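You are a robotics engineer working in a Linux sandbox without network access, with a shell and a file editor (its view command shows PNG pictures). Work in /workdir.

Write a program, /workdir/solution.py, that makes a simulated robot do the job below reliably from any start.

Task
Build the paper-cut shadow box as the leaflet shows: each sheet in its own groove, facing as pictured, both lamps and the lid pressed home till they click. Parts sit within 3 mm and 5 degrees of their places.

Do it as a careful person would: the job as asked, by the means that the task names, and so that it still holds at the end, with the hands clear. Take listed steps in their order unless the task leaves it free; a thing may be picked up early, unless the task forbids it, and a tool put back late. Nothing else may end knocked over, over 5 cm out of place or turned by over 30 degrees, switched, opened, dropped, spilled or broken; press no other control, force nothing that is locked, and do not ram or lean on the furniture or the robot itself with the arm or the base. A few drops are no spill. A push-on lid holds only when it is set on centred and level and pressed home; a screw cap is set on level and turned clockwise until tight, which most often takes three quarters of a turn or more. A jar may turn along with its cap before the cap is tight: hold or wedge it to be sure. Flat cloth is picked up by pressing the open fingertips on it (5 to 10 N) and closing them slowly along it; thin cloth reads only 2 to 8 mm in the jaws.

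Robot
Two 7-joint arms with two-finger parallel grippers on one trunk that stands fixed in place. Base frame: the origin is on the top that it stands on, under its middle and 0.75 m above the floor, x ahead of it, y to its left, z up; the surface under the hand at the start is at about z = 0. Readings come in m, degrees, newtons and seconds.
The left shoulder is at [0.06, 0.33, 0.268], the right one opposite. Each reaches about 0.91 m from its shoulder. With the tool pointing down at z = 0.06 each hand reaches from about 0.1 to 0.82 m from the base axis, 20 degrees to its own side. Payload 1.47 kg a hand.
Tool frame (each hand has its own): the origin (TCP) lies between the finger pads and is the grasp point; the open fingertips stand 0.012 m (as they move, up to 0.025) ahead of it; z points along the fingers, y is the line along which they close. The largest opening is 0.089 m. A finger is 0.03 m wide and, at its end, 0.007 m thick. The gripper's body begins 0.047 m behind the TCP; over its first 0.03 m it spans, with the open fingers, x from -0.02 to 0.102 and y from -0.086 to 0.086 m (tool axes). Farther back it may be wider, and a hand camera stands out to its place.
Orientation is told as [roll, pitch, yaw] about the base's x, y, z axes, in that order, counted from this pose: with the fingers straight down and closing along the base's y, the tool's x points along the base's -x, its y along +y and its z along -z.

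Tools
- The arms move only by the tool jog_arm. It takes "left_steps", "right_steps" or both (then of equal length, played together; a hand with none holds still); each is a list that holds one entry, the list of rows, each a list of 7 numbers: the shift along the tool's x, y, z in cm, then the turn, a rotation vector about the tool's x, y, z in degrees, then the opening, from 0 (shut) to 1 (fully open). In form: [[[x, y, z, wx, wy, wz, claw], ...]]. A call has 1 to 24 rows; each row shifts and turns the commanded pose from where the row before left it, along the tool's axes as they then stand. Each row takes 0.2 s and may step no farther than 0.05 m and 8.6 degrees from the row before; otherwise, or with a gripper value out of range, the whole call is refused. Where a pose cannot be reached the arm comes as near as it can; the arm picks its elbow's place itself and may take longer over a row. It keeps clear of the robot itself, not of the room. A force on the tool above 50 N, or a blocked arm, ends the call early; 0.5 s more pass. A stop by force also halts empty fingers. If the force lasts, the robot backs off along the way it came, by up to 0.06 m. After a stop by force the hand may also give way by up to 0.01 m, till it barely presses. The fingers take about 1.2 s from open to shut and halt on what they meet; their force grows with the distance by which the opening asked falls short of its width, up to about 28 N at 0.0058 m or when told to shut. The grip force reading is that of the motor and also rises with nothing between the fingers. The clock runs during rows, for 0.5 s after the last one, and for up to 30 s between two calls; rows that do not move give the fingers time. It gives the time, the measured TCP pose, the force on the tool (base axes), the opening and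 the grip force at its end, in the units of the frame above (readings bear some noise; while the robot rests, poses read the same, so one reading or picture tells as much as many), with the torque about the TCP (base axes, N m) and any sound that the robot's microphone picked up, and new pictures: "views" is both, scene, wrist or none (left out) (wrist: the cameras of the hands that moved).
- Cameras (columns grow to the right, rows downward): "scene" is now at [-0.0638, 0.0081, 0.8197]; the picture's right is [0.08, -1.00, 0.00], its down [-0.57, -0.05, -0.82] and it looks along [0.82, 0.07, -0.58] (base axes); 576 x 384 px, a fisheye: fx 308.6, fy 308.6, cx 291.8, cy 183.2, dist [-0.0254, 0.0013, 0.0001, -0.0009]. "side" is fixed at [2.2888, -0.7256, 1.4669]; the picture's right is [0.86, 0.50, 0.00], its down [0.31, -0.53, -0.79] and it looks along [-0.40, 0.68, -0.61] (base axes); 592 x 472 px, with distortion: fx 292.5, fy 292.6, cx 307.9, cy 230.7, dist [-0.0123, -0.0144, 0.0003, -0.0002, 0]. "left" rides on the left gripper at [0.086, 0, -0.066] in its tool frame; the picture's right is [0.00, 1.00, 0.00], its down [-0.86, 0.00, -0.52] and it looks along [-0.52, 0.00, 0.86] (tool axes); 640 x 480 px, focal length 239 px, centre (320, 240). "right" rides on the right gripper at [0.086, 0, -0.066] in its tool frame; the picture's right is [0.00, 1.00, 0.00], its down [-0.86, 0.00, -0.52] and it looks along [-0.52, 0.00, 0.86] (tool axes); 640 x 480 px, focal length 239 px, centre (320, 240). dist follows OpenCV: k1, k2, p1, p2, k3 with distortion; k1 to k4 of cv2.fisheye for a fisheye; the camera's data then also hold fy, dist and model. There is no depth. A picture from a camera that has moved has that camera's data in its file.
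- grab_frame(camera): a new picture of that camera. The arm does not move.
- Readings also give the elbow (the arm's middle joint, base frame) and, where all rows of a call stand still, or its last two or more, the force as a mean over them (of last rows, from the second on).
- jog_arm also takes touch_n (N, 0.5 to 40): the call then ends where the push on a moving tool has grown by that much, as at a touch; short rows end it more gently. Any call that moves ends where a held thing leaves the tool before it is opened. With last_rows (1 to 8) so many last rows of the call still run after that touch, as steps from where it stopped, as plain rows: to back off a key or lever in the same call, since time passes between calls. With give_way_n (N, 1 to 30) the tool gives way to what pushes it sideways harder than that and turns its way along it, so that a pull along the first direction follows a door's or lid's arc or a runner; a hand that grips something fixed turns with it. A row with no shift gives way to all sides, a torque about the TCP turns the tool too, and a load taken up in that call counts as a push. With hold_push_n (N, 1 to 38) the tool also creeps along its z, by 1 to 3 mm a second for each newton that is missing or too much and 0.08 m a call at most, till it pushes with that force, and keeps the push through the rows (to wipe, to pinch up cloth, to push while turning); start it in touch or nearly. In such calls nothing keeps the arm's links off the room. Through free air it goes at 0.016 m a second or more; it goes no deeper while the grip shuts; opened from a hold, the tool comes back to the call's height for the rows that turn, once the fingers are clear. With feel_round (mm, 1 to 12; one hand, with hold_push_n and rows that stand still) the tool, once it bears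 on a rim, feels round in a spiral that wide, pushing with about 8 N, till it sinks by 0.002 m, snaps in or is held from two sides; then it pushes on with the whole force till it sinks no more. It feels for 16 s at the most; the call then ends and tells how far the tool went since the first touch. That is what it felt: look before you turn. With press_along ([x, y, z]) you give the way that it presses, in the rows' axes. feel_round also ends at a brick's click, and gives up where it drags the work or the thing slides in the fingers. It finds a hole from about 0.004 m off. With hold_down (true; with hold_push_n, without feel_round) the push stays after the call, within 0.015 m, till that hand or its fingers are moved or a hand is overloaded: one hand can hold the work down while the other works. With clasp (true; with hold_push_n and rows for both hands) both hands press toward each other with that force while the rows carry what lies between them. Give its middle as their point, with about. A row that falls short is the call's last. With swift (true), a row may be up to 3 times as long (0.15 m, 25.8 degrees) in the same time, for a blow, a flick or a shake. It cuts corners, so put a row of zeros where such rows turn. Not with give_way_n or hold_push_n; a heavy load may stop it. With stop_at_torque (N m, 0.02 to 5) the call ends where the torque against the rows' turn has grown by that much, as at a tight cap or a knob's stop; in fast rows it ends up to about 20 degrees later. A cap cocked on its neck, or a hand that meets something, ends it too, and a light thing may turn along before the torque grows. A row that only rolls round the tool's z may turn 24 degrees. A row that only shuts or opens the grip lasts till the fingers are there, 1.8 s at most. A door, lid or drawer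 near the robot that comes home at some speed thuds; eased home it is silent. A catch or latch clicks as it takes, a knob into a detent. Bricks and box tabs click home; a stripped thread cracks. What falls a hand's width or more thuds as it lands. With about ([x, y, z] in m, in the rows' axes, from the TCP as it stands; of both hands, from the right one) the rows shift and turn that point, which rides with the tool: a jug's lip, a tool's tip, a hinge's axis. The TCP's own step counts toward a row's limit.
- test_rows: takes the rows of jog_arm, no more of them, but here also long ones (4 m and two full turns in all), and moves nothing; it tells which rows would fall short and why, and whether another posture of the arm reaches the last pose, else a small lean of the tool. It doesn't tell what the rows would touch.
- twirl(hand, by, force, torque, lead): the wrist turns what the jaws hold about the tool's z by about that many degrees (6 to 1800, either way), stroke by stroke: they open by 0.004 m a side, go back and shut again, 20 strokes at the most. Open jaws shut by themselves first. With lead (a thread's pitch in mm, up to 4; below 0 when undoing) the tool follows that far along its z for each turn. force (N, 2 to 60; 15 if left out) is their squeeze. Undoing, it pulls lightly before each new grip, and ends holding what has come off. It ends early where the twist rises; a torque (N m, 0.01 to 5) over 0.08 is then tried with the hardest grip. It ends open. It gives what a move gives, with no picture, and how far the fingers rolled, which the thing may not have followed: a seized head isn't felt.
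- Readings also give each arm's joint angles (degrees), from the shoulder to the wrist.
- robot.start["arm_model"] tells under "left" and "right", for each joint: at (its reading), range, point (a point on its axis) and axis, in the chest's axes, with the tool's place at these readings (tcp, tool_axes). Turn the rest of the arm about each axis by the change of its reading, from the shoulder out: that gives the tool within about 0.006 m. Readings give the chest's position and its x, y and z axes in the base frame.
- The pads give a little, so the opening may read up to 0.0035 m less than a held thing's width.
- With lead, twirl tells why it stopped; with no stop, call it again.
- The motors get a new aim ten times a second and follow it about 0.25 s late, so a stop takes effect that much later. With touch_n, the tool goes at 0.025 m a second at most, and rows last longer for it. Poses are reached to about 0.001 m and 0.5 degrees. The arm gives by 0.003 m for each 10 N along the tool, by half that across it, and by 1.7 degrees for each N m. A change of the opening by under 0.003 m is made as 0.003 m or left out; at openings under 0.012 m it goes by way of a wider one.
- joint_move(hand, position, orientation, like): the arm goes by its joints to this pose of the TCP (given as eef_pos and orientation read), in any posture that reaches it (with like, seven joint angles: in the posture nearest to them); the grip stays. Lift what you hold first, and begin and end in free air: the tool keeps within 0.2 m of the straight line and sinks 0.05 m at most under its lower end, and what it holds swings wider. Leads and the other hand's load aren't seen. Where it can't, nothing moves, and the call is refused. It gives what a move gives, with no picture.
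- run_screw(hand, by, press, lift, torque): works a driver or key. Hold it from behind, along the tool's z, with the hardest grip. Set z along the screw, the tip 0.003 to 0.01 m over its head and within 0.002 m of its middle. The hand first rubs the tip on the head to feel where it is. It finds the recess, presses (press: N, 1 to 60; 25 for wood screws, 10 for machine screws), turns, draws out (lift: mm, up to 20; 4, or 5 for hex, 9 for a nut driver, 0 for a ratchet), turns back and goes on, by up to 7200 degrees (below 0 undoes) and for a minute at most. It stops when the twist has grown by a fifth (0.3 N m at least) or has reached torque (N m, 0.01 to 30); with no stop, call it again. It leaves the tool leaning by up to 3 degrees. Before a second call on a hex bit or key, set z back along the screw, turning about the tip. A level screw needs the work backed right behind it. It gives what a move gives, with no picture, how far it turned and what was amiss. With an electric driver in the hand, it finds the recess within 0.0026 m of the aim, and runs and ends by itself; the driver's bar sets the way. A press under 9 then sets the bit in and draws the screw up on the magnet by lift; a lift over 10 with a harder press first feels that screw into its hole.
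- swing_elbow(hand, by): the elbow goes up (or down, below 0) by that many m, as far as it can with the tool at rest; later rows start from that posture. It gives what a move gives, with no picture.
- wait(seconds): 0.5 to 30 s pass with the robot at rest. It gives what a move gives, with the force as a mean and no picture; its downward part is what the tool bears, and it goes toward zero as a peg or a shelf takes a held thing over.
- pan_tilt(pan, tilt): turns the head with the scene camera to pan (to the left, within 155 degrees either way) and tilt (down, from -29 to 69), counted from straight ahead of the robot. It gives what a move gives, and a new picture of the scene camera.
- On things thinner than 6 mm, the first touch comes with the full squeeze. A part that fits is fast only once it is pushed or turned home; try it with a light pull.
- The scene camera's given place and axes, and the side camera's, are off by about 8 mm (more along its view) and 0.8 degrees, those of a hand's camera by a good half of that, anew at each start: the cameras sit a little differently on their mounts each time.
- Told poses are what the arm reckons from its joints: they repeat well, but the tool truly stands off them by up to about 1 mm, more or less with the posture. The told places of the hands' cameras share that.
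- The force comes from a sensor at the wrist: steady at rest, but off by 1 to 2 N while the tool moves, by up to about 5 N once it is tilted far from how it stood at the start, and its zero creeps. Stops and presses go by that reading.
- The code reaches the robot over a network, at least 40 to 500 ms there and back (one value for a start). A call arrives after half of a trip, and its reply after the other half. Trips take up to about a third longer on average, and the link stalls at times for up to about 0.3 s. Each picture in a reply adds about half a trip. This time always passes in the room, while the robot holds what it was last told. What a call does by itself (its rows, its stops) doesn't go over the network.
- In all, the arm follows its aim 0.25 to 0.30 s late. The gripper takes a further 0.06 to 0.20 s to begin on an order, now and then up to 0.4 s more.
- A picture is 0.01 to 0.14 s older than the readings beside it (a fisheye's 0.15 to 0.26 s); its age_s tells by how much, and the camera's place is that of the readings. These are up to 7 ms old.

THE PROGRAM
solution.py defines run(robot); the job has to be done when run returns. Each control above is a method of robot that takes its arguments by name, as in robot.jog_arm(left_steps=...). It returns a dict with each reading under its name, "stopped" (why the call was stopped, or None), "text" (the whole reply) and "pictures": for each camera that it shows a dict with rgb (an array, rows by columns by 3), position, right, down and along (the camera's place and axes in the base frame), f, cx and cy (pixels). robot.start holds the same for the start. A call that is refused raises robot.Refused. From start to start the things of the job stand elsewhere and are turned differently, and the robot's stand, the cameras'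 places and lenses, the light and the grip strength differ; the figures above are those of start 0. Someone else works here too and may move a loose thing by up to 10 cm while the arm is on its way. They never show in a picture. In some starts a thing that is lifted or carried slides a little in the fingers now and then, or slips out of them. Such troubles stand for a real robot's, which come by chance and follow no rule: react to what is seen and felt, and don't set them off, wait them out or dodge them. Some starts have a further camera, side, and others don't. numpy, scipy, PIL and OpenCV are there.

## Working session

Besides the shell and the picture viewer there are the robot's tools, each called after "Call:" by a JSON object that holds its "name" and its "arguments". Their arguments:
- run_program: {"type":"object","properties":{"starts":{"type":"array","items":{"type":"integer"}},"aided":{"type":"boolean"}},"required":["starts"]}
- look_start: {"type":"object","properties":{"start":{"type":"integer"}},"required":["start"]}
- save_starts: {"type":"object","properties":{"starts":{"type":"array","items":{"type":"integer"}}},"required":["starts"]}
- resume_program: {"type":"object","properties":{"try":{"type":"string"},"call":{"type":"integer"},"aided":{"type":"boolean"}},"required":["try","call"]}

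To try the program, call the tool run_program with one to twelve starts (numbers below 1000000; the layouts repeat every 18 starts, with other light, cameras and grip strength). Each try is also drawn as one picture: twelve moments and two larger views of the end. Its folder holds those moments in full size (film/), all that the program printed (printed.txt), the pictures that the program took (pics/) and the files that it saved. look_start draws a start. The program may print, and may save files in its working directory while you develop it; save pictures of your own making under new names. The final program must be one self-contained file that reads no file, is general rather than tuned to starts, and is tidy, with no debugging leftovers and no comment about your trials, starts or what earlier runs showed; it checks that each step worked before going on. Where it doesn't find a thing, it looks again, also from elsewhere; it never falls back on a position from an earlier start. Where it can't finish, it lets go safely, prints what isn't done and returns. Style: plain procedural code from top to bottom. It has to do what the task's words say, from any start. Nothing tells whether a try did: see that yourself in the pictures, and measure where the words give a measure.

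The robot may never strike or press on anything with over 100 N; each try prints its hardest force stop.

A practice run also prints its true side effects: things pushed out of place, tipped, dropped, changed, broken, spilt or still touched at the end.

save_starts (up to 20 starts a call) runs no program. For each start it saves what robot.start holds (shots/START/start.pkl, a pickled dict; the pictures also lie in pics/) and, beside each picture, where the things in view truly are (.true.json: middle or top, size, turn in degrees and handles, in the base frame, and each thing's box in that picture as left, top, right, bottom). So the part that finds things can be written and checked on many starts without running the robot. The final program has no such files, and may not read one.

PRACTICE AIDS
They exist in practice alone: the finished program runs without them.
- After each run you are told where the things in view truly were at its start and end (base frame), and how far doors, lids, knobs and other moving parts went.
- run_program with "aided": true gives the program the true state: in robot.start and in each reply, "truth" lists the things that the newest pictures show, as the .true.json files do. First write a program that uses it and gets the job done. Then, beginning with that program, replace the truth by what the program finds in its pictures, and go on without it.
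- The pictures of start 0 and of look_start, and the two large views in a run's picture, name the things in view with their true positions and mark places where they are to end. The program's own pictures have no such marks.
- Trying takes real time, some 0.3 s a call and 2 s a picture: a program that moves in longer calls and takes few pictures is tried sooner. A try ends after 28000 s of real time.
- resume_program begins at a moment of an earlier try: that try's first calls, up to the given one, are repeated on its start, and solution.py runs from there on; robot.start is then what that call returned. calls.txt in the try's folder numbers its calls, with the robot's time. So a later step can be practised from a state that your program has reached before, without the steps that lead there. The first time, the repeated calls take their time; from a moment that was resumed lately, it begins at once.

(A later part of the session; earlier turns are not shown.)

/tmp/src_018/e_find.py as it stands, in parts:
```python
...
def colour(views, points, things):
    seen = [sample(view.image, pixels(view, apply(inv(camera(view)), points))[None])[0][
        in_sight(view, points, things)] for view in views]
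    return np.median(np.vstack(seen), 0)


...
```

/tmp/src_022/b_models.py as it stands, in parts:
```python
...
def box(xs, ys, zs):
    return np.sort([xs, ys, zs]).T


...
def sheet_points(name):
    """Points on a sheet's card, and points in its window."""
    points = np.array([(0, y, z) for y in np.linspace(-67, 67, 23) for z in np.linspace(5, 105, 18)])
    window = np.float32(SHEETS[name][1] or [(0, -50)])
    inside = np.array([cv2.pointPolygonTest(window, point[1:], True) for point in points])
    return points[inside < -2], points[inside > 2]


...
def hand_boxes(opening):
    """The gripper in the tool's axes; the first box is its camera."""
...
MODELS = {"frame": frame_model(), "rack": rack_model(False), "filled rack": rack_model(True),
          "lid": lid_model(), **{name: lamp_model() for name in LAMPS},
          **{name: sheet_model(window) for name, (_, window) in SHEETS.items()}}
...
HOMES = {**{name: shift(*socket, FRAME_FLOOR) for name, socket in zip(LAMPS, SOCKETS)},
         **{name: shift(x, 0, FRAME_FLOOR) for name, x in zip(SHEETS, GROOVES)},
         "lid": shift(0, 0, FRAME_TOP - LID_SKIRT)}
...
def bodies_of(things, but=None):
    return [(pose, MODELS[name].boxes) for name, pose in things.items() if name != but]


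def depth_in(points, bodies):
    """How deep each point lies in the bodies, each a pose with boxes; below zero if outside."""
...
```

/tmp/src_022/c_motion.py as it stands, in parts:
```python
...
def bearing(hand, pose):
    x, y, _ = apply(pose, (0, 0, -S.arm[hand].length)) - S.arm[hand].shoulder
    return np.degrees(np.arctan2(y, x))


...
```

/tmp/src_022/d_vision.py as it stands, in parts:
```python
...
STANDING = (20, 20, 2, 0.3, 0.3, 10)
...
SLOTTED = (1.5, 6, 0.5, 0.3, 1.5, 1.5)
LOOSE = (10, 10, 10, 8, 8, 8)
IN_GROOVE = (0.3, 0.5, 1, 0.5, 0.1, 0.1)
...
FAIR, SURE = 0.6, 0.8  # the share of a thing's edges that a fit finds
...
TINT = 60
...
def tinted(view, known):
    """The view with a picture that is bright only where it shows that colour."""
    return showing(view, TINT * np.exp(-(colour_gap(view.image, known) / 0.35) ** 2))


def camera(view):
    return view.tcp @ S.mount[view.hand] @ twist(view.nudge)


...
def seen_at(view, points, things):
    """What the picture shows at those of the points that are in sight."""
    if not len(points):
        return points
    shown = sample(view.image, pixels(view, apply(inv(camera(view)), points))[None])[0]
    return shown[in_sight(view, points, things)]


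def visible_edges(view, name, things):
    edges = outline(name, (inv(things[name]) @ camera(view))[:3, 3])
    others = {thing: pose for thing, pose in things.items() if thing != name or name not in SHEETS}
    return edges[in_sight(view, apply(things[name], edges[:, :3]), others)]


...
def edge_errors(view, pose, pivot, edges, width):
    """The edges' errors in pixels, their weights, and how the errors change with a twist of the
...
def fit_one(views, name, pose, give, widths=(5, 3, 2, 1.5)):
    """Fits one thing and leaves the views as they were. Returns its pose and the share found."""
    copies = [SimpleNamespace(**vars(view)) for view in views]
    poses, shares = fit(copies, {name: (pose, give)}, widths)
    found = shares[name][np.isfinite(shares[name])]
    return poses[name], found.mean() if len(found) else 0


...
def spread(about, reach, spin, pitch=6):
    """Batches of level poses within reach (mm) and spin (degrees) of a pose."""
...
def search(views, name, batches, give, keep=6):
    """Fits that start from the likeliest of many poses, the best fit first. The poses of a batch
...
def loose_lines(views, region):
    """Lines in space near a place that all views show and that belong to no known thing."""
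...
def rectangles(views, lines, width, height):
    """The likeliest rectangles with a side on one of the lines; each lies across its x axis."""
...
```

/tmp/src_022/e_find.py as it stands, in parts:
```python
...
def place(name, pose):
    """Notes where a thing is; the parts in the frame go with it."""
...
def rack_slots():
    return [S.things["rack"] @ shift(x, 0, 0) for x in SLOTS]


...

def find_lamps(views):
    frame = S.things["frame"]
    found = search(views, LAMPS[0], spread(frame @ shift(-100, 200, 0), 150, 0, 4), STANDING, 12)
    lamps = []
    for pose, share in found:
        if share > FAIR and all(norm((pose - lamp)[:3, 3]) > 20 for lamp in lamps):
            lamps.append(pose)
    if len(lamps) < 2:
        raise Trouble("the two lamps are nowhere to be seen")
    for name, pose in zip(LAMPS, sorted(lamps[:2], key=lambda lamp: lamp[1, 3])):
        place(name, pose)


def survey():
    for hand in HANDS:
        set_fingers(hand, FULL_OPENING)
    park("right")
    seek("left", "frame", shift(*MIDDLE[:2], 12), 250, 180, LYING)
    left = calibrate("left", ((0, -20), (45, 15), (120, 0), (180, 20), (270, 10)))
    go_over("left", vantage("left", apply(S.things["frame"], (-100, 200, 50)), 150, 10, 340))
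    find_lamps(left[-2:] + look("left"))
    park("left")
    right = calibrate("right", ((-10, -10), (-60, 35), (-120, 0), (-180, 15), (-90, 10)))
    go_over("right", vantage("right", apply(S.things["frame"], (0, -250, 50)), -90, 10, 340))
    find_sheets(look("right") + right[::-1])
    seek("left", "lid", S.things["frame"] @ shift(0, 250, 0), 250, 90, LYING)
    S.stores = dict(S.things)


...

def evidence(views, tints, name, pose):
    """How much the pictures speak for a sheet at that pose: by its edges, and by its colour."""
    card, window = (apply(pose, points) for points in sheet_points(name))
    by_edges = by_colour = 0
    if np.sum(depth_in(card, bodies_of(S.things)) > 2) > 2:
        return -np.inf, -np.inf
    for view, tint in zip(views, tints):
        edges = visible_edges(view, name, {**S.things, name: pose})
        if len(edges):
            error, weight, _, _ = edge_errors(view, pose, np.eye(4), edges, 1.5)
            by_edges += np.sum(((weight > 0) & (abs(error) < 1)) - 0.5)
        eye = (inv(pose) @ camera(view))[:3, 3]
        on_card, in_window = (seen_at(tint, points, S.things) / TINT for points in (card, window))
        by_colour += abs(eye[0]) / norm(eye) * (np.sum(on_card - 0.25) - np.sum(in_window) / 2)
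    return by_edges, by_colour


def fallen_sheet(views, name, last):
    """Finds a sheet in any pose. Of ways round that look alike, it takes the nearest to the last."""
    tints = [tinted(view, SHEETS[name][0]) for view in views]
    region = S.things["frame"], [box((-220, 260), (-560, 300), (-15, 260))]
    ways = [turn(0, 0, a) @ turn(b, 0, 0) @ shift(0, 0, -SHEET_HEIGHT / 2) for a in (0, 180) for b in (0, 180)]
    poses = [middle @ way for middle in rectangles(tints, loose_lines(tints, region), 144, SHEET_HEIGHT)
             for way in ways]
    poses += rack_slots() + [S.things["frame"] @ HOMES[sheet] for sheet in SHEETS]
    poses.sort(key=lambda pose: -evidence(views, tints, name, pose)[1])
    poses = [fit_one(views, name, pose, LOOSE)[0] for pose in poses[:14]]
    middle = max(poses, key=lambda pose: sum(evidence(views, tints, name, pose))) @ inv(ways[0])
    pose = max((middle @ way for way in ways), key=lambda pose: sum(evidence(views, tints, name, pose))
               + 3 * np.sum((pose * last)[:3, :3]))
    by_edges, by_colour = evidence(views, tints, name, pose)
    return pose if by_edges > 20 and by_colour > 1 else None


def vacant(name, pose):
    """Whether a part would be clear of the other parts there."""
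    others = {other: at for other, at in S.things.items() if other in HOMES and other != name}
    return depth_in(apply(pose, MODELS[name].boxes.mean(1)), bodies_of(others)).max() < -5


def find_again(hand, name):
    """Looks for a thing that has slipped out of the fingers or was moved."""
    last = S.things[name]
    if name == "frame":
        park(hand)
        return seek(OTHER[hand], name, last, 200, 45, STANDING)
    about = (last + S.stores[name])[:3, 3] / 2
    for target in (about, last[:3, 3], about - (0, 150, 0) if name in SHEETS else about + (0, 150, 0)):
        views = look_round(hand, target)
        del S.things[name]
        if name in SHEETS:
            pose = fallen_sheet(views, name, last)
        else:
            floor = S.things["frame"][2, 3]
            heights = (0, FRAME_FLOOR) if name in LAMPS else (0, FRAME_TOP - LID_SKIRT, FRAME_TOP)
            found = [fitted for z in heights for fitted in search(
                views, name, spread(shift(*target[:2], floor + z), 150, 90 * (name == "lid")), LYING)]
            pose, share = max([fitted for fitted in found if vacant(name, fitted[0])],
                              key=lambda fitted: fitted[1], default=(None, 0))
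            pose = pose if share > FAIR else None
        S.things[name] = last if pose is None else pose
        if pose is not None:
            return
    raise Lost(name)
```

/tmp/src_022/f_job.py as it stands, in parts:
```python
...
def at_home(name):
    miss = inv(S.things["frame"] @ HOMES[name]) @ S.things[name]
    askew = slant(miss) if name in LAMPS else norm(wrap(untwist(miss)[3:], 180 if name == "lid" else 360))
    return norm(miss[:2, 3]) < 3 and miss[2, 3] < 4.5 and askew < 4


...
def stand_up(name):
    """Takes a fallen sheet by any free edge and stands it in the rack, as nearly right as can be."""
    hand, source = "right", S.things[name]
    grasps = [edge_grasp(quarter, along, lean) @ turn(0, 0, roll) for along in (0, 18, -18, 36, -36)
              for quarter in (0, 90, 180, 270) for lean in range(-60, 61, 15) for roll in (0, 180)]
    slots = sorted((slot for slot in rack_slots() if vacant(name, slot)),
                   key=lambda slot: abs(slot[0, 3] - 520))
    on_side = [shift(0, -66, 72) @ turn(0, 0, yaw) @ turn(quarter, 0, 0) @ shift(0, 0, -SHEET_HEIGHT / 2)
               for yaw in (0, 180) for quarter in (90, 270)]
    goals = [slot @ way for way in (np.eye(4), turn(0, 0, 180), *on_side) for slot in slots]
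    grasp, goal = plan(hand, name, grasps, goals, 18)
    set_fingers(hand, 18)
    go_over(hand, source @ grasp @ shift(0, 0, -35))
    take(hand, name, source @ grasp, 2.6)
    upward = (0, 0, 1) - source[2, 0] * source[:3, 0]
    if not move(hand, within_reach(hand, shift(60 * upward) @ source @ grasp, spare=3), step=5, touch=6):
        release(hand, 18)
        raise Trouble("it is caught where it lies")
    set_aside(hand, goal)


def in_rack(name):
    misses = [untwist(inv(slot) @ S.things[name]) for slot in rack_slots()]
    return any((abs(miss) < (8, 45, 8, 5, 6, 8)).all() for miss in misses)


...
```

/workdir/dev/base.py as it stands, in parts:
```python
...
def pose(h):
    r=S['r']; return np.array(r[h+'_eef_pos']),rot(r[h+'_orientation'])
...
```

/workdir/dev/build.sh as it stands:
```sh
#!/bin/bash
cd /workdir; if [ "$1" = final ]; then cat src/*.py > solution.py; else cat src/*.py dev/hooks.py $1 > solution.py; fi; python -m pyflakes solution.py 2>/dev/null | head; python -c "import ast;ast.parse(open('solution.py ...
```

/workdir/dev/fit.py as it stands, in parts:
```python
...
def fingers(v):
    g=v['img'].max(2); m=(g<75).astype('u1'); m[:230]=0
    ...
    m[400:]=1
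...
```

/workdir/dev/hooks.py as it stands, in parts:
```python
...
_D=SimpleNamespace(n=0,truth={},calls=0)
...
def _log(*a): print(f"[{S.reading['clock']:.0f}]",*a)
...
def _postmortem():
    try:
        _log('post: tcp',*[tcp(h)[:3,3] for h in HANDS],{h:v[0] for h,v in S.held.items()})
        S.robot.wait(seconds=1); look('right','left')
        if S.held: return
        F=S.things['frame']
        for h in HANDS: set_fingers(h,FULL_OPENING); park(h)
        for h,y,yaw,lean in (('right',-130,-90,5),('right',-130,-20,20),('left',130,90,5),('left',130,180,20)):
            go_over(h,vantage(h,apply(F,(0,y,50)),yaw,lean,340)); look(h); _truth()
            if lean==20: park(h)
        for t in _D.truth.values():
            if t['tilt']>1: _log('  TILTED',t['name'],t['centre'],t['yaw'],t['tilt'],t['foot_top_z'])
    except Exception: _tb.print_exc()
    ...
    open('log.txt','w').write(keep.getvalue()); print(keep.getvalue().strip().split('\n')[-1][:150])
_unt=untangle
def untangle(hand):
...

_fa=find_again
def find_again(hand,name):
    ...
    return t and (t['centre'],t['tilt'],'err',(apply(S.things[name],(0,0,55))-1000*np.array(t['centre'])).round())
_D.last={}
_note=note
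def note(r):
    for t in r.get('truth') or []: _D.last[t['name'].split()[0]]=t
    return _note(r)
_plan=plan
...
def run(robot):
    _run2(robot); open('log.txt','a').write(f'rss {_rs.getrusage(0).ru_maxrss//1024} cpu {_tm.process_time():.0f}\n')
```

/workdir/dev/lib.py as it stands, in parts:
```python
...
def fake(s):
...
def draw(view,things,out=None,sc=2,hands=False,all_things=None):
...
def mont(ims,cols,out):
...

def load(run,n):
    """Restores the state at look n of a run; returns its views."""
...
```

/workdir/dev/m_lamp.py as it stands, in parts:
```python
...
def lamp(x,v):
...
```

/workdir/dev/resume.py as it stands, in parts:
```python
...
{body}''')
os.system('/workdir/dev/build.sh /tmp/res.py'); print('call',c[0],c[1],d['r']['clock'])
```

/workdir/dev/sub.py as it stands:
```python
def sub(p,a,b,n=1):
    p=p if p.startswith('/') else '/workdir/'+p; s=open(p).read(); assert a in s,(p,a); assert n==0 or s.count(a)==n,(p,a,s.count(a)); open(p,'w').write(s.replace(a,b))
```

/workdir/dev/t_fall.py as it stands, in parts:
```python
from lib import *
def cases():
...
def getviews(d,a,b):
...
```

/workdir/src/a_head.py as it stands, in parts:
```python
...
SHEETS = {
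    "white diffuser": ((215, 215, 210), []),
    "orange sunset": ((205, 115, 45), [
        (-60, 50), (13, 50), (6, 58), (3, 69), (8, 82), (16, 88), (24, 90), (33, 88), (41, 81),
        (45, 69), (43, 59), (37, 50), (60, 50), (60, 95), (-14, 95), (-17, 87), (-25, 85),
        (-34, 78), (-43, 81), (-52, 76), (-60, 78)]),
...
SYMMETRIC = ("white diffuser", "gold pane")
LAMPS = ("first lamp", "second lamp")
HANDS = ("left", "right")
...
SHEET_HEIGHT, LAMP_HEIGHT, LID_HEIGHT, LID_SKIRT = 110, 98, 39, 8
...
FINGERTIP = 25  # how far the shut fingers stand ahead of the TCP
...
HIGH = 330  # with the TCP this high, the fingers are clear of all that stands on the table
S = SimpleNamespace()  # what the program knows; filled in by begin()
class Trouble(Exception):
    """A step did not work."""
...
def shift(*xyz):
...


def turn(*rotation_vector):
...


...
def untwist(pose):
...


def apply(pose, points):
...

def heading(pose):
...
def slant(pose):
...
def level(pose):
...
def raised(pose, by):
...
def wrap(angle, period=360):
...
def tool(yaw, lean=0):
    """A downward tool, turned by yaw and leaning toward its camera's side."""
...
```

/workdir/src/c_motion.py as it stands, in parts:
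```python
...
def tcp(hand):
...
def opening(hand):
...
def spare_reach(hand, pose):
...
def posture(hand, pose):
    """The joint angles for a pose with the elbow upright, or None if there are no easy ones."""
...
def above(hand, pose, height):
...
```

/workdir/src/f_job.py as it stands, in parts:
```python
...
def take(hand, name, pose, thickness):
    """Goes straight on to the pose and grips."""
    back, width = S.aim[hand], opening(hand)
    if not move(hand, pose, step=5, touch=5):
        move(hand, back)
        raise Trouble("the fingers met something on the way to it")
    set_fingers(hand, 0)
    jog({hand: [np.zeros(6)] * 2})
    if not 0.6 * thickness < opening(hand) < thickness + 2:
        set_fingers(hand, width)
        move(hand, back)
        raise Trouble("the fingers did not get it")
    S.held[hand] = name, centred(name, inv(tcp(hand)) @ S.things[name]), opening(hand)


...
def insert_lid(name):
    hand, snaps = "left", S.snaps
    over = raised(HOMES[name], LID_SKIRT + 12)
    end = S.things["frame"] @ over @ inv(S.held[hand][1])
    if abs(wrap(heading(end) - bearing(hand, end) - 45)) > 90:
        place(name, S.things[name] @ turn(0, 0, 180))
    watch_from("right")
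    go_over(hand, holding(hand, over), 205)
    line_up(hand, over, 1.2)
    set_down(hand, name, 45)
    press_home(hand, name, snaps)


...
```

```bash
cd /workdir; python - <<'E'
import pickle,glob
print({str(pickle.load(open(f,'rb'))['chest axes'])+str(pickle.load(open(f,'rb'))['chest position']) for f in glob.glob('/workdir/shots/*/start.pkl')})
E
cat > /tmp/ed.py <<'E'
import sys; sys.path.insert(0,'/workdir/dev')
from sub import sub
A='/workdir/src/a_head.py'; C='/workdir/src/c_motion.py'; E_='/workdir/src/e_find.py'; P='/workdir/src/f0_plan.py'; J='/workdir/src/f_job.py'
sub(J,'abs(wrap(heading(end) - bearing(hand, end) - 45)) > 90','abs(wrap(heading(end) - 15)) > 90')
sub(J,'if not 0.6 * thickness < opening(hand) < thickness + 2:','if not max(0.6 * thickness, thickness - 4) < opening(hand) < thickness + 2:')
s=open(E_).read()
a=s.index('def find_lamps('); b=s.index('def survey(')
s=s[:a]+'''def vacant(name, pose):
    """Whether a part would be clear of the other things there."""
    return depth_in(apply(pose, MODELS[name].boxes[-1].mean(0)), bodies_of(S.things, name)) < -8


def find_lamps(views):
    near = spread(S.things["frame"] @ shift(-100, 200, 0), 150, 0, 4)
    found = search(views, LAMPS[0], near, STANDING, 16)
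    for name in LAMPS:
        lamps = [pose for pose, share in found if share > FAIR and vacant(name, pose)]
        if not lamps:
            raise Trouble(f"the {name} is nowhere to be seen")
        place(name, lamps[0])
    S.things.update(zip(LAMPS, sorted((S.things[name] for name in LAMPS), key=lambda lamp: lamp[1, 3])))


'''+s[b:]
a=s.index('def evidence('); b=s.index('def find_again(')
s=s[:a]+'''def evidence(views, tints, name, pose):
    """How much the pictures speak for a sheet at that pose: by its edges, and by its colour."""
    card, window = (apply(pose, points) for points in sheet_points(name))
    by_edges = by_colour = 0
    if np.sum(depth_in(card, bodies_of(S.things)) > 2) > 2:
        return -np.inf, -np.inf
    for view, tint in zip(views, tints):
        edges = visible_edges(view, name, {**S.things, name: pose})
        if len(edges):
            error, weight, _, _ = edge_errors(view, pose, np.eye(4), edges, 1.5)
            by_edges += np.sum(((weight > 0) & (abs(error) < 1)) - 0.5)
        eye = (inv(pose) @ camera(view))[:3, 3]
        on_card, in_window = (seen_at(tint, points, S.things) / TINT for points in (card, window))
        by_colour += abs(eye[0]) / norm(eye) * (np.sum(on_card - 0.25) - np.sum(in_window) / 2)
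    return by_edges, by_colour


def merit(views, tints, name, pose):
    by_edges, by_colour = evidence(views, tints, name, pose)
    return by_edges + min(by_colour, 2 * by_edges) if by_edges > 20 and by_colour > 1 else 0


def fallen_sheet(views, name, last):
    """Finds a sheet in any pose. A symmetric one is taken to have turned as little as can be."""
    tints = [tinted(view, SHEETS[name][0]) for view in views]
    region = S.things["frame"], [box((-220, 260), (-560, 300), (-15, 260))]
    ways = [shift(0, 0, SHEET_HEIGHT / 2) @ turn(0, 0, a) @ turn(b, 0, 0) @ shift(0, 0, -SHEET_HEIGHT / 2)
            for a in (0, 180) for b in (0, 180)]
    loose = [middle @ shift(0, 0, -SHEET_HEIGHT / 2) @ way for way in ways
             for middle in rectangles(tints, loose_lines(tints, region), 144, SHEET_HEIGHT)]
    loose.sort(key=lambda pose: -evidence(views, tints, name, pose)[1])
    found = []
    for poses, give, weight in ((loose[:14], LOOSE, 1), (rack_slots(), SLOTTED, 1.1), (
            [S.things["frame"] @ HOMES[sheet] for sheet in SHEETS], IN_GROOVE, 1.3)):
        poses = [fit_one(views, name, pose, give)[0] for pose in poses]
        found += [(weight * merit(views, tints, name, pose), pose) for pose in poses]
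    score, best = max(found, key=lambda entry: entry[0])
    if not score:
        return None
    return max((best @ way for way in ways), key=lambda pose: np.sum((pose * last)[:3, :3])
               if name in SYMMETRIC else merit(views, tints, name, pose))


'''+s[b:]
s=s.replace('''    loose = [middle @ shift(0, 0, -SHEET_HEIGHT / 2) @ way for way in ways
             for middle in rectangles(tints, loose_lines(tints, region), 144, SHEET_HEIGHT)]
''','''    middles = rectangles(tints, loose_lines(tints, region), 144, SHEET_HEIGHT)
    loose = [middle @ shift(0, 0, -SHEET_HEIGHT / 2) @ way for middle in middles for way in ways]
''')
open(E_,'w').write(s)
E
python /tmp/ed.py; cd dev; cat > t10.py <<'E'
from t_fall import *
out=[]
extra=[('022_start7',29,'orange sunset',(604,-49,79),0),('022_start7',37,'orange sunset',(604,-49,79),0),('022_start8',22,'white diffuser',(540,0,79),0),('022_start2',25,'white diffuser',(572,-238,83),15),('022_start10',22,'white diffuser',(542,35,153),47),('022_start14',28,'purple mountain',(604,-275,63),55),('022_start0',26,'orange sunset',(616,-246,67),180),('022_start0',30,'orange sunset',(483,-262,84),90)]
C=[(d,c['views'][0],c['name'],np.array(c['truth'][0]['centre'])*1000,c['truth'][0]['tilt']) for d,c in cases()]+extra
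for k,(d,a,name,tc,tilt) in enumerate(C):
    fake(0); arm=S.arm
    vs=getviews(d,a,a+3); last=S.things.pop(name); t=time.process_time(); S.arm=arm
    p=fallen_sheet(vs,name,last)
    print(k,name.split()[0],tilt,f'{time.process_time()-t:.1f}',None if p is None else (round(norm(apply(p,(0,0,55))-tc)),round(slant(p)),round(heading(p)),'centre',apply(inv(S.things['frame'])@p,(0,0,55)).round(),'nz',p[2,0].round(2)))
    if p is not None: out.append((k,name,{**S.things,name:p},list(S.done)))
pickle.dump(out,open('/tmp/fallen.pkl','wb'))
E
python t10.py
```

```text
{'[[1.0, 0.0, 0.0], [0.0, 1.0, 0.0], [0.0, 0.0, 1.0]][-0.0, 0.0, 0.2679]', '[[1.0, 0.0, 0.0], [0.0, 1.0, 0.0], [0.0, 0.0, 1.0]][0.0, 0.0002, 0.2681]', '[[1.0, 0.0, 0.0], [0.0, 1.0, 0.0], [0.0, 0.0, 1.0]][-0.0, 0.0001, 0.2679]', '[[1.0, 0.0, 0.0], [0.0, 1.0, 0.0], [0.0, 0.0, 1.0]][-0.0, 0.0, 0.268]', '[[1.0, 0.0004, 0.0], [-0.0004, 1.0, 0.0], [0.0, 0.0, 1.0]][-0.0, 0.0, 0.268]', '[[1.0, 0.0004, 0.0], [-0.0004, 1.0, 0.0], [0.0, 0.0, 1.0]][-0.0, -0.0, 0.2681]', '[[1.0, 0.0004, 0.0], [-0.0004, 1.0, 0.0], [0.0, 0.0, 1.0]][0.0, 0.0001, 0.2681]', '[[1.0, 0.0004, 0.0], [-0.0004, 1.0, 0.0], [0.0, 0.0, 1.0]][-0.0001, 0.0002, 0.2679]', '[[1.0, 0.0004, 0.0], [-0.0004, 1.0, 0.0], [0.0, 0.0, 1.0]][-0.0001, -0.0002, 0.2681]', '[[1.0, 0.0004, 0.0], [-0.0004, 1.0, 0.0], [0.0, 0.0, 1.0]][-0.0001, 0.0001, 0.268]', '[[1.0, 0.0, 0.0], [0.0, 1.0, 0.0], [0.0, 0.0, 1.0]][0.0001, -0.0, 0.268]', '[[1.0, 0.0, 0.0], [0.0, 1.0, 0.0], [0.0, 0.0, 1.0]][-0.0001, 0.0, 0.2682]', '[[1.0, 0.0004, 0.0], [-0.0004, 1.0, 0.0], [0.0, 0.0, 1.0]][-0.0, -0.0001, 0.2681]', '[[1.0, 0.0, 0.0], [0.0, 1.0, 0.0], [0.0, 0.0, 1.0]][-0.0001, -0.0001, 0.2682]', '[[1.0, 0.0004, 0.0], [-0.0004, 1.0, 0.0], [0.0, 0.0, 1.0]][-0.0001, -0.0001, 0.2681]', '[[1.0, 0.0, 0.0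], [0.0, 1.0, 0.0], [0.0, 0.0, 1.0]][-0.0001, -0.0, 0.2682]', '[[1.0, 0.0, 0.0], [0.0, 1.0, 0.0], [0.0, 0.0, 1.0]][0.0, -0.0002, 0.2681]', '[[1.0, 0.0, 0.0], [0.0, 1.0, 0.0], [0.0, 0.0, 1.0]][0.0, -0.0, 0.2681]', '[[1.0, 0.0, 0.0], [0.0, 1.0, 0.0], [0.0, 0.0, 1.0]][-0.0, -0.0, 0.2678]', '[[1.0, 0.0004, 0.0], [-0.0004, 1.0, 0.0], [0.0, 0.0, 1.0]][-0.0, 0.0001, 0.2679]', '[[1.0, 0.0, 0.0], [0.0, 1.0, 0.0], [0.0, 0.0, 1.0]][0.0, -0.0001, 0.268]', '[[1.0, 0.0, 0.0], [0.0, 1.0, 0.0], [0.0, 0.0, 1.0]][-0.0002, 0.0, 0.2681]', '[[1.0, 0.0, 0.0], [0.0, 1.0, 0.0], [0.0, 0.0, 1.0]][0.0001, 0.0001, 0.2679]', '[[1.0, 0.0004, 0.0], [-0.0004, 1.0, 0.0], [0.0, 0.0, 1.0]][-0.0001, -0.0, 0.268]', '[[1.0, 0.0, 0.0], [0.0, 1.0, 0.0], [0.0, 0.0, 1.0]][-0.0003, 0.0, 0.2678]', '[[1.0, 0.0004, 0.0], [-0.0004, 1.0, 0.0], [0.0, 0.0, 1.0]][-0.0001, 0.0001, 0.2678]', '[[1.0, 0.0004, 0.0], [-0.0004, 1.0, 0.0], [0.0, 0.0, 1.0]][0.0, -0.0, 0.268]', '[[1.0, 0.0, 0.0], [0.0, 1.0, 0.0], [0.0, 0.0, 1.0]][-0.0001, -0.0, 0.268]', '[[1.0, 0.0004, 0.0], [-0.0004, 1.0, 0.0], [0.0, 0.0, 1.0]][0.0002, 0.0001, 0.2679]', '[[1.0, 0.0, 0.0], [0.0, 1.0, 0.0], [0.0, 0.0, 1.0]][0.0, 0.0002, 0.268]', '[[1.0, 0.0004, 0.0], [-0.0004, 1.0, 0.0], [0.0, 0.0, 1.0]][-0.0002, 0.0001, 0.2679]', '[[1.0, 0.0, 0.0], [0.0, 1.0, 0.0], [0.0, 0.0, 1.0]][0.0, 0.0001, 0.268]', '[[1.0, 0.0, 0.0], [0.0, 1.0, 0.0], [0.0, 0.0, 1.0]][0.0002, -0.0002, 0.268]', '[[1.0, 0.0004, 0.0], [-0.0004, 1.0, 0.0], [0.0, 0.0, 1.0]][0.0001, -0.0001, 0.2682]'}
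0 white 39 5.4 (1, 39, 3, 'centre', array([-20.,  -6., 142.]), 'nz', np.float64(-0.01))
1 orange 121 3.1 (1, 121, 2, 'centre', array([ -23., -273.,   69.]), 'nz', np.float64(0.63))
2 purple 10 4.5 (1, 9, 16, 'centre', array([  14., -161.,   85.]), 'nz', np.float64(-0.13))
3 orange 2 3.4 (2, 3, 3, 'centre', array([  -8., -198.,   55.]), 'nz', np.float64(-0.04))
4 purple 90 3.2 None
5 green 137 3.6 (2, 137, 2, 'centre', array([  -0., -280.,   80.]), 'nz', np.float64(0.38))
6 blue 90 2.9 (1, 91, -179, 'centre', array([  97., -225.,   32.]), 'nz', np.float64(-1.0))
7 black 52 4.5 (3, 52, 3, 'centre', array([  22., -239.,   81.]), 'nz', np.float64(-0.4))
8 green 0 3.2 (2, 0, 4, 'centre', array([  23., -158.,   83.]), 'nz', np.float64(-0.01))
9 blue 46 2.9 (1, 47, -12, 'centre', array([  -2., -233.,   57.]), 'nz', np.float64(0.68))
10 black 67 4.5 (1, 67, 4, 'centre', array([   6., -245.,   72.]), 'nz', np.float64(-0.59))
11 orange 15 3.0 (1, 16, 3, 'centre', array([  -5., -237.,   71.]), 'nz', np.float64(0.0))
12 purple 0 3.2 (25, 96, 5, 'centre', array([  18., -147.,   65.]), 'nz', np.float64(0.15))
13 black 90 4.1 (1, 90, 3, 'centre', array([44.,  9., 84.]), 'nz', np.float64(0.02))
14 green 146 3.5 (2, 146, 4, 'centre', array([  25., -284.,   84.]), 'nz', np.float64(-0.0))
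15 blue 1 3.0 (3, 2, 2, 'centre', array([  79., -222.,   54.]), 'nz', np.float64(0.03))
16 black 22 5.1 (1, 22, 1, 'centre', array([  28., -221.,   73.]), 'nz', np.float64(-0.2))
17 blue 22 3.6 (1, 21, 4, 'centre', array([  26., -237.,   68.]), 'nz', np.float64(-0.25))
18 black 90 3.9 (2, 90, 4, 'centre', array([45.,  9., 83.]), 'nz', np.float64(-0.0))
19 green 34 3.9 (1, 34, 4, 'centre', array([ 20.,  -2., 142.]), 'nz', np.float64(-0.02))
20 purple 45 4.8 (1, 44, -1, 'centre', array([ -13., -236.,   59.]), 'nz', np.float64(0.64))
21 green 10 3.4 (1, 10, 3, 'centre', array([ -66., -236.,   84.]), 'nz', np.float64(-0.17))
22 blue 7 2.5 (0, 7, 4, 'centre', array([  33., -134.,  173.]), 'nz', np.float64(0.0))
23 orange 0 2.2 (2, 1, 3, 'centre', array([-7.,  1., 66.]), 'nz', np.float64(0.01))
24 orange 0 2.3 (0, 0, 3, 'centre', array([-7.,  0., 67.]), 'nz', np.float64(-0.0))
25 white 0 4.5 (1, 0, 3, 'centre', array([-20.,  -0.,  67.]), 'nz', np.float64(-0.0))
26 white 15 4.3 None
27 white 47 3.9 (3, 47, 3, 'centre', array([-18., -12., 141.]), 'nz', np.float64(-0.01))
28 purple 55 3.6 (1, 54, 20, 'centre', array([  80., -230.,   51.]), 'nz', np.float64(-0.78))
29 orange 180 2.8 (1, 179, 7, 'centre', array([ -11., -296.,   55.]), 'nz', np.float64(-0.0))
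30 orange 90 3.8 (2, 90, 3, 'centre', array([-146., -305.,   71.]), 'nz', np.float64(-0.0))
```

```bash
cd /workdir/dev; cat > t.py <<'E'
from t_fall import *
C=list(cases())
ims=[]
for d,a,name in ((C[12][0],C[12][1]['views'][0],'purple mountain'),('022_start2',25,'white diffuser')):
    vs=getviews(d,a,a+3); last=S.things.pop(name); p=fallen_sheet(vs,name,last)
    tints=[tinted(v,SHEETS[name][0]) for v in vs]
    if p is not None: print(evidence(vs,tints,name,p),C[12][1]['truth'],untwist(S.things['frame']))
    for v,t in zip(vs,tints):
        im=draw(v,{name:p} if p is not None else {},sc=1); 
        ims.append(im[60:400,60:580] if p is not None else cv2.cvtColor(np.uint8(t.image*4),cv2.COLOR_GRAY2BGR)[60:400,60:580])
mont(ims,4,'/workdir/view/a.png')
E
python t.py
```

```text
(np.float64(22.5), np.float64(21.188638361633785)) [{'name': 'purple mountain cutout', 'centre': [0.625, -0.155, 0.096], 'size': [0.144, 0.003, 0.11], 'yaw': 95.0, 'tilt': 0, 'foot_top_z': [0.041, 0.152]}] [610.14   1.62  11.58  -0.01   0.02   3.35]
```

View /workdir/view/a.png

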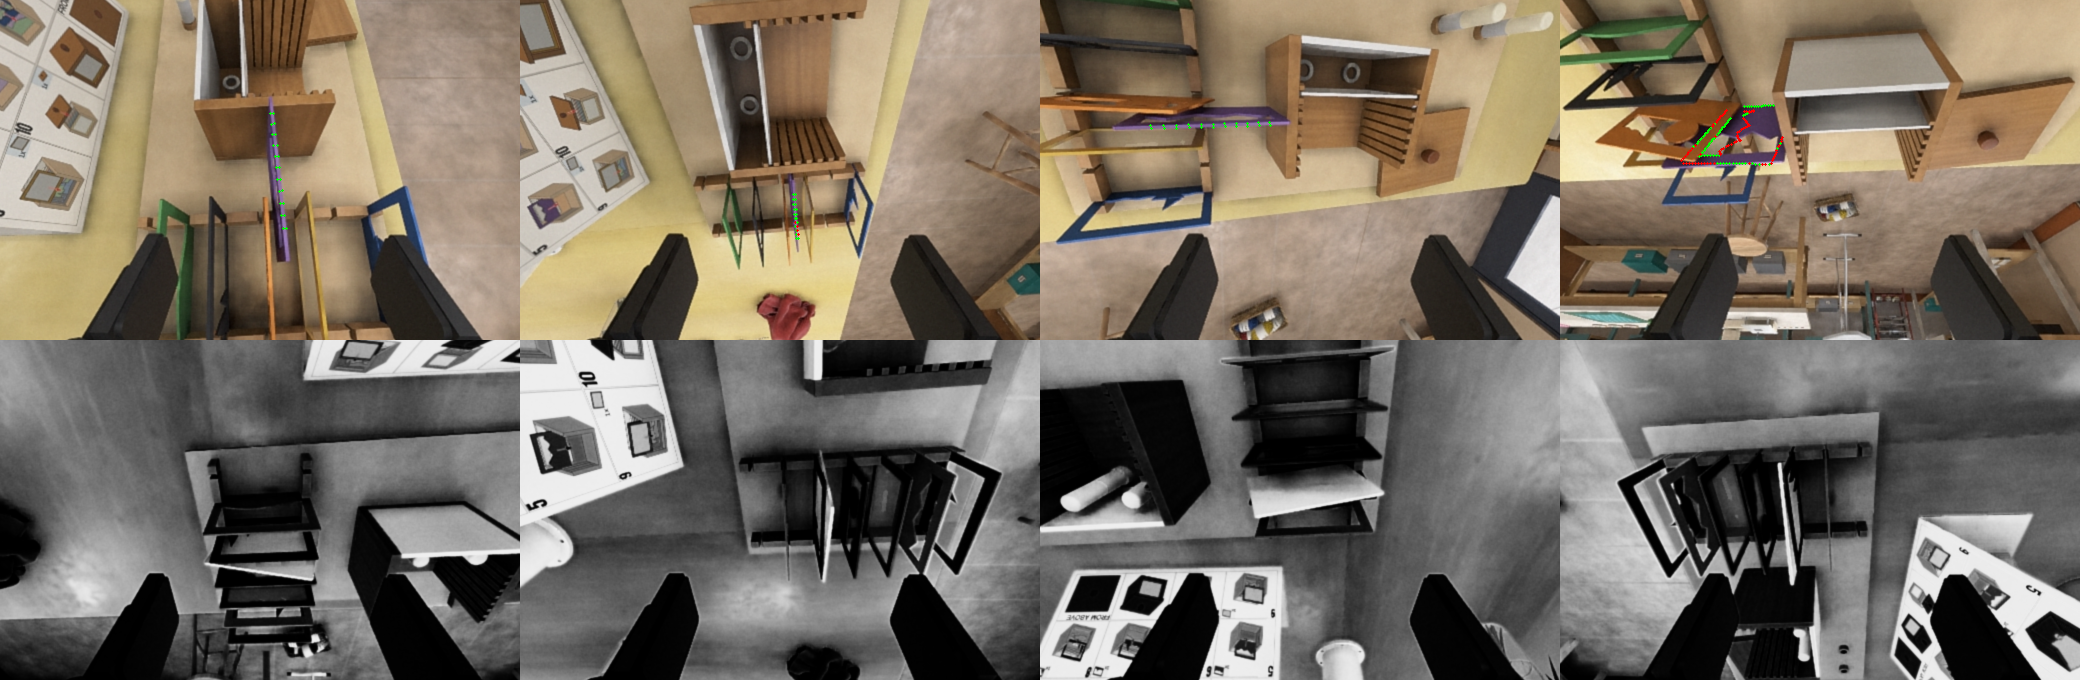

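```bash
cd /workdir; cat > src/f0_plan.py <<'E'
# ---------------------------------------------------------------- grasping what lies askew

def hand_points(width):
    """Points on the gripper and the wrist, and points in the gap between the fingers."""
    clouds = []
    for low, high in [*hand_boxes(width), box((-60, 60), (-60, 60), (-330, -200)),
                      box((-15, 15), (-width / 2, width / 2), (0, FINGERTIP))]:
        counts = np.int_((high - low) / (4 if high[2] > -20 else 12)) + 2
        grid = np.stack(np.meshgrid(*map(np.linspace, low, high, counts)), -1).reshape(-1, 3)
        clouds.append(grid[((grid == low) | (grid == high)).sum(1) > 1])
    return np.vstack(clouds[:-1]), clouds[-1]


def obstacles(but):
    """The known things, the board, and the room that the leaflet behind the frame takes."""
    room = [box((-900, 900), (-900, 900), (-200, 0)), box((-900, -215), (-400, 400), (0, 270))]
    return bodies_of(S.things, but) + [(level(S.things["frame"]), room)]


def free(hand, pose, points, bodies):
    """Whether the hand can come down and straight on to that pose without touching anything."""
    back = pose @ shift(0, 0, -35)
    if pose[2, 2] > -0.2 or min(spare_reach(hand, pose), spare_reach(hand, raised(back, 30))) < 8:
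        return False
    if any(depth_in(apply(at, points), bodies).max() > -2
           for at in (pose, pose @ shift(0, 0, -15), back, raised(back, 40))):
        return False
    low, high = posture(hand, pose), posture(hand, above(hand, back, HIGH + 20))
    return low is not None and high is not None and abs(low - high).max() < 70


def edge_grasp(quarter, along, lean):
    """The TCP in a sheet's axes with the fingers over one of its edges; 0 is the top edge."""
    depth = 20 - 15 * abs(np.sin(np.radians(lean)))
    half = 72 if quarter % 180 else SHEET_HEIGHT / 2
    return (shift(0, 0, SHEET_HEIGHT / 2) @ turn(quarter, 0, 0) @ shift(0, along, half - depth)
            @ tool(-90, lean) @ shift(0, 0, -FINGERTIP))


def plan(hand, name, grasps, goals, width):
    """The most upright free grasp that serves for the first goal that can be served at all."""
    source, others = S.things[name], obstacles(name)
    points, gap = hand_points(width)
    grasps = [grasp for grasp in grasps if depth_in(apply(source @ grasp, gap), others).max() < -2
              and free(hand, source @ grasp, points, obstacles(None))]
    for goal in goals:
        for grasp in sorted(grasps, key=lambda grasp: -min(slant(source @ grasp), slant(goal @ grasp)) // 10):
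            if slant(goal @ grasp) > 115 and free(hand, goal @ grasp, points, others):
                return grasp, goal
    raise Trouble("the fingers cannot get at it where it lies")


E
sed -i 's/if by_edges > 20 and by_colour > 1/if by_edges > 28 and by_colour > 1/' src/e_find.py
cd dev; cat > t9.py <<'E'
from lib import *
fake(0)
for k,name,S.things,S.done in pickle.load(open('/tmp/fallen.pkl','rb')):
    t=time.process_time(); P=S.things[name]
    if in_rack(name) or at_home(name): print(k,'fine'); continue
    keys=[(q,a,l,r) for a in (0,18,-18,36,-36,54,-54) for q in (0,90,180,270) if abs(a)<40 or q%180==0 for l in range(-60,61,15) for r in (0,180)]
    G=[edge_grasp(*x[:3])@turn(0,0,x[3]) for x in keys]
    slots=sorted([s for s in rack_slots() if vacant(name,s)],key=lambda s:abs(s[0,3]-520))
    ways=[np.eye(4),turn(0,0,180)]+[shift(0,-66,72)@turn(0,0,f)@turn(q,0,0)@shift(0,0,-55) for f in (0,180) for q in (90,270)]
    goals=[s@w for w in ways for s in slots]
    try:
        g,goal=plan('right',name,G,goals,16); i=[j for j,x in enumerate(goals) if x is goal][0]
        r=(keys[[j for j,x in enumerate(G) if x is g][0]],'way',i//len(slots),'slants',round(180-slant(P@g)),round(180-slant(goal@g)),posture('right',P@g).round())
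    except Trouble: r=None
    print(k,name.split()[0],round(slant(P)),'nz',round(P[2,0],2),len(slots),r,f'{time.process_time()-t:.1f}s')
E
python t9.py
```

```text
0 white 39 nz -0.01 1 ((0, 0, 45, 0), 'way', 0, 'slants', 6, 45, array([ 35.,  39.,   0.,  66.,   6.,  73., -60.])) 1.3s
1 orange 121 nz 0.63 2 ((270, -18, 30, 180), 'way', 0, 'slants', 76, 60, array([-23.,  38.,   0., 108.,  71.,  86.,  -7.])) 0.6s
2 purple 9 nz -0.13 3 ((0, 0, 0, 0), 'way', 0, 'slants', 9, 0, array([ 24.,  41.,   0.,  69.,  -5.,  78., -82.])) 1.7s
3 fine
5 green 137 nz 0.38 4 ((270, 0, -30, 0), 'way', 2, 'slants', 31, 30, array([   0.,    3.,    0.,  135.,   50.,   30., -138.])) 2.1s
6 blue 91 nz -1.0 5 None 0.2s
7 black 52 nz -0.4 6 ((270, 0, 60, 180), 'way', 0, 'slants', 29, 30, array([ 9., 46.,  0., 62., 21., 93., 97.])) 0.5s
8 green 0 nz -0.01 4 ((0, 0, 0, 0), 'way', 0, 'slants', 0, 0, array([ 15.,  10.,   0., 117.,  -0.,  53., -80.])) 1.7s
9 blue 47 nz 0.68 5 None 0.4s
10 black 67 nz -0.59 6 ((270, -18, 60, 180), 'way', 0, 'slants', 46, 30, array([ -7.,  48.,   0.,  64.,  25., 107.,  88.])) 0.6s
11 orange 16 nz 0.0 2 ((0, 0, -15, 0), 'way', 0, 'slants', 1, 15, array([  8.,  23.,   0., 101.,   1.,  56., -85.])) 2.5s
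12 purple 96 nz 0.15 3 ((270, 0, 45, 0), 'way', 0, 'slants', 51, 45, array([  -1.,   28.,    0.,  102.,   60.,   65., -134.])) 1.4s
13 black 90 nz 0.02 6 ((90, 0, 0, 0), 'way', 3, 'slants', 1, 0, array([ 30.,  48.,   0.,  56.,  -0.,  75., -63.])) 1.0s
14 green 146 nz -0.0 4 ((270, 0, -30, 0), 'way', 2, 'slants', 26, 30, array([  -5.,   22.,    0.,  103.,   29.,   63., -115.])) 1.9s
15 fine
16 black 22 nz -0.2 6 ((0, 18, -15, 0), 'way', 0, 'slants', 12, 15, array([ 14.,  32.,   0.,  84.,   7.,  74., -79.])) 0.7s
17 blue 21 nz -0.25 5 ((0, 54, 45, 0), 'way', 0, 'slants', 61, 45, array([  -9.,   50.,    0.,   71.,   55.,   91., -110.])) 0.3s
18 black 90 nz -0.0 6 ((90, -18, 0, 0), 'way', 3, 'slants', 0, 0, array([ 28.,  47.,   0.,  58.,   0.,  75., -66.])) 1.1s
19 green 34 nz -0.02 4 ((0, 0, 30, 0), 'way', 0, 'slants', 4, 30, array([ 29.,  41.,   0.,  61.,  -3.,  81., -63.])) 1.6s
20 purple 44 nz 0.64 3 ((90, 18, -60, 180), 'way', 0, 'slants', 61, 30, array([-20.,  23.,   0., 129.,  82.,  61., -14.])) 0.4s
21 green 10 nz -0.17 4 ((0, 0, 0, 0), 'way', 0, 'slants', 10, 0, array([ 11.,  11.,   0., 114.,   1.,  65., -83.])) 1.9s
22 blue 7 nz 0.0 5 ((0, 0, 0, 0), 'way', 0, 'slants', 7, 0, array([ 17.,  18.,   0.,  92.,   7.,  69., -79.])) 2.1s
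23 fine
24 fine
25 fine
27 white 47 nz -0.01 1 ((90, 18, -60, 0), 'way', 0, 'slants', 17, 30, array([ 41.,  35.,   0.,  66., -13.,  90., -51.])) 1.5s
28 purple 54 nz -0.78 3 None 0.3s
29 orange 179 nz -0.0 2 ((270, 0, -45, 0), 'way', 2, 'slants', 46, 45, array([ -15.,   41.,    0.,   89.,   43.,   76., -133.])) 2.2s
30 orange 90 nz -0.0 2 ((0, 0, -45, 0), 'way', 0, 'slants', 45, 45, array([ -19.,   16.,    0.,  125.,   46.,   67., -141.])) 2.3s
```

```bash
cd /workdir; cat > /tmp/ed.py <<'E'
import sys; sys.path.insert(0,'/workdir/dev')
from sub import sub
H='/workdir/dev/hooks.py'; J='/workdir/src/f_job.py'
s=open(H).read(); a=s.index('_unt=untangle'); b=s.index('_fa=find_again')
s=s[:a]+'''_swing=swing
def swing(hand,goal):
    a=np.round(S.reading[hand+'_joint angles']); _swing(hand,goal); b=np.round(S.reading[hand+'_joint angles'])
    ex=[l[:150] for l in S.reading['text'].split('\\n') if not l.startswith(('left_','right_','clock','chest','head','left joints','right joints')) and l.strip()]
    _log('  swing',hand,hand in S.held and 'NOTE held',a,'->',b,untwist(inv(goal)@tcp(hand)).round(),ex)

'''+s[b:]
s=s.replace('''    return _note(r)''','''    for h in HANDS:
        e=1000*np.array(r[h+'_elbow']); _D.el[h]=max(_D.el.get(h,0),abs(e[1]))
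    return _note(r)''').replace("_D.last={}","_D.last={}; _D.el={}").replace("cpu {_tm.process_time():.0f}","cpu {_tm.process_time():.0f} el {[round(x) for x in _D.el.values()]} t {S.reading[\"clock\"]:.0f}")
open(H,'w').write(s)
sub(J,'for along in (0, 18, -18, 36, -36)\n              for quarter in (0, 90, 180, 270) for lean in range(-60, 61, 15) for roll in (0, 180)]','''for along in (0, 18, -18, 36, -36, 54, -54)
              for quarter in range(0, 360, 90 if abs(along) < 40 else 180)
              for lean in range(-60, 61, 15) for roll in (0, 180)]''')
E
python /tmp/ed.py; dev/build.sh
```

```text
1458 solution.py
```

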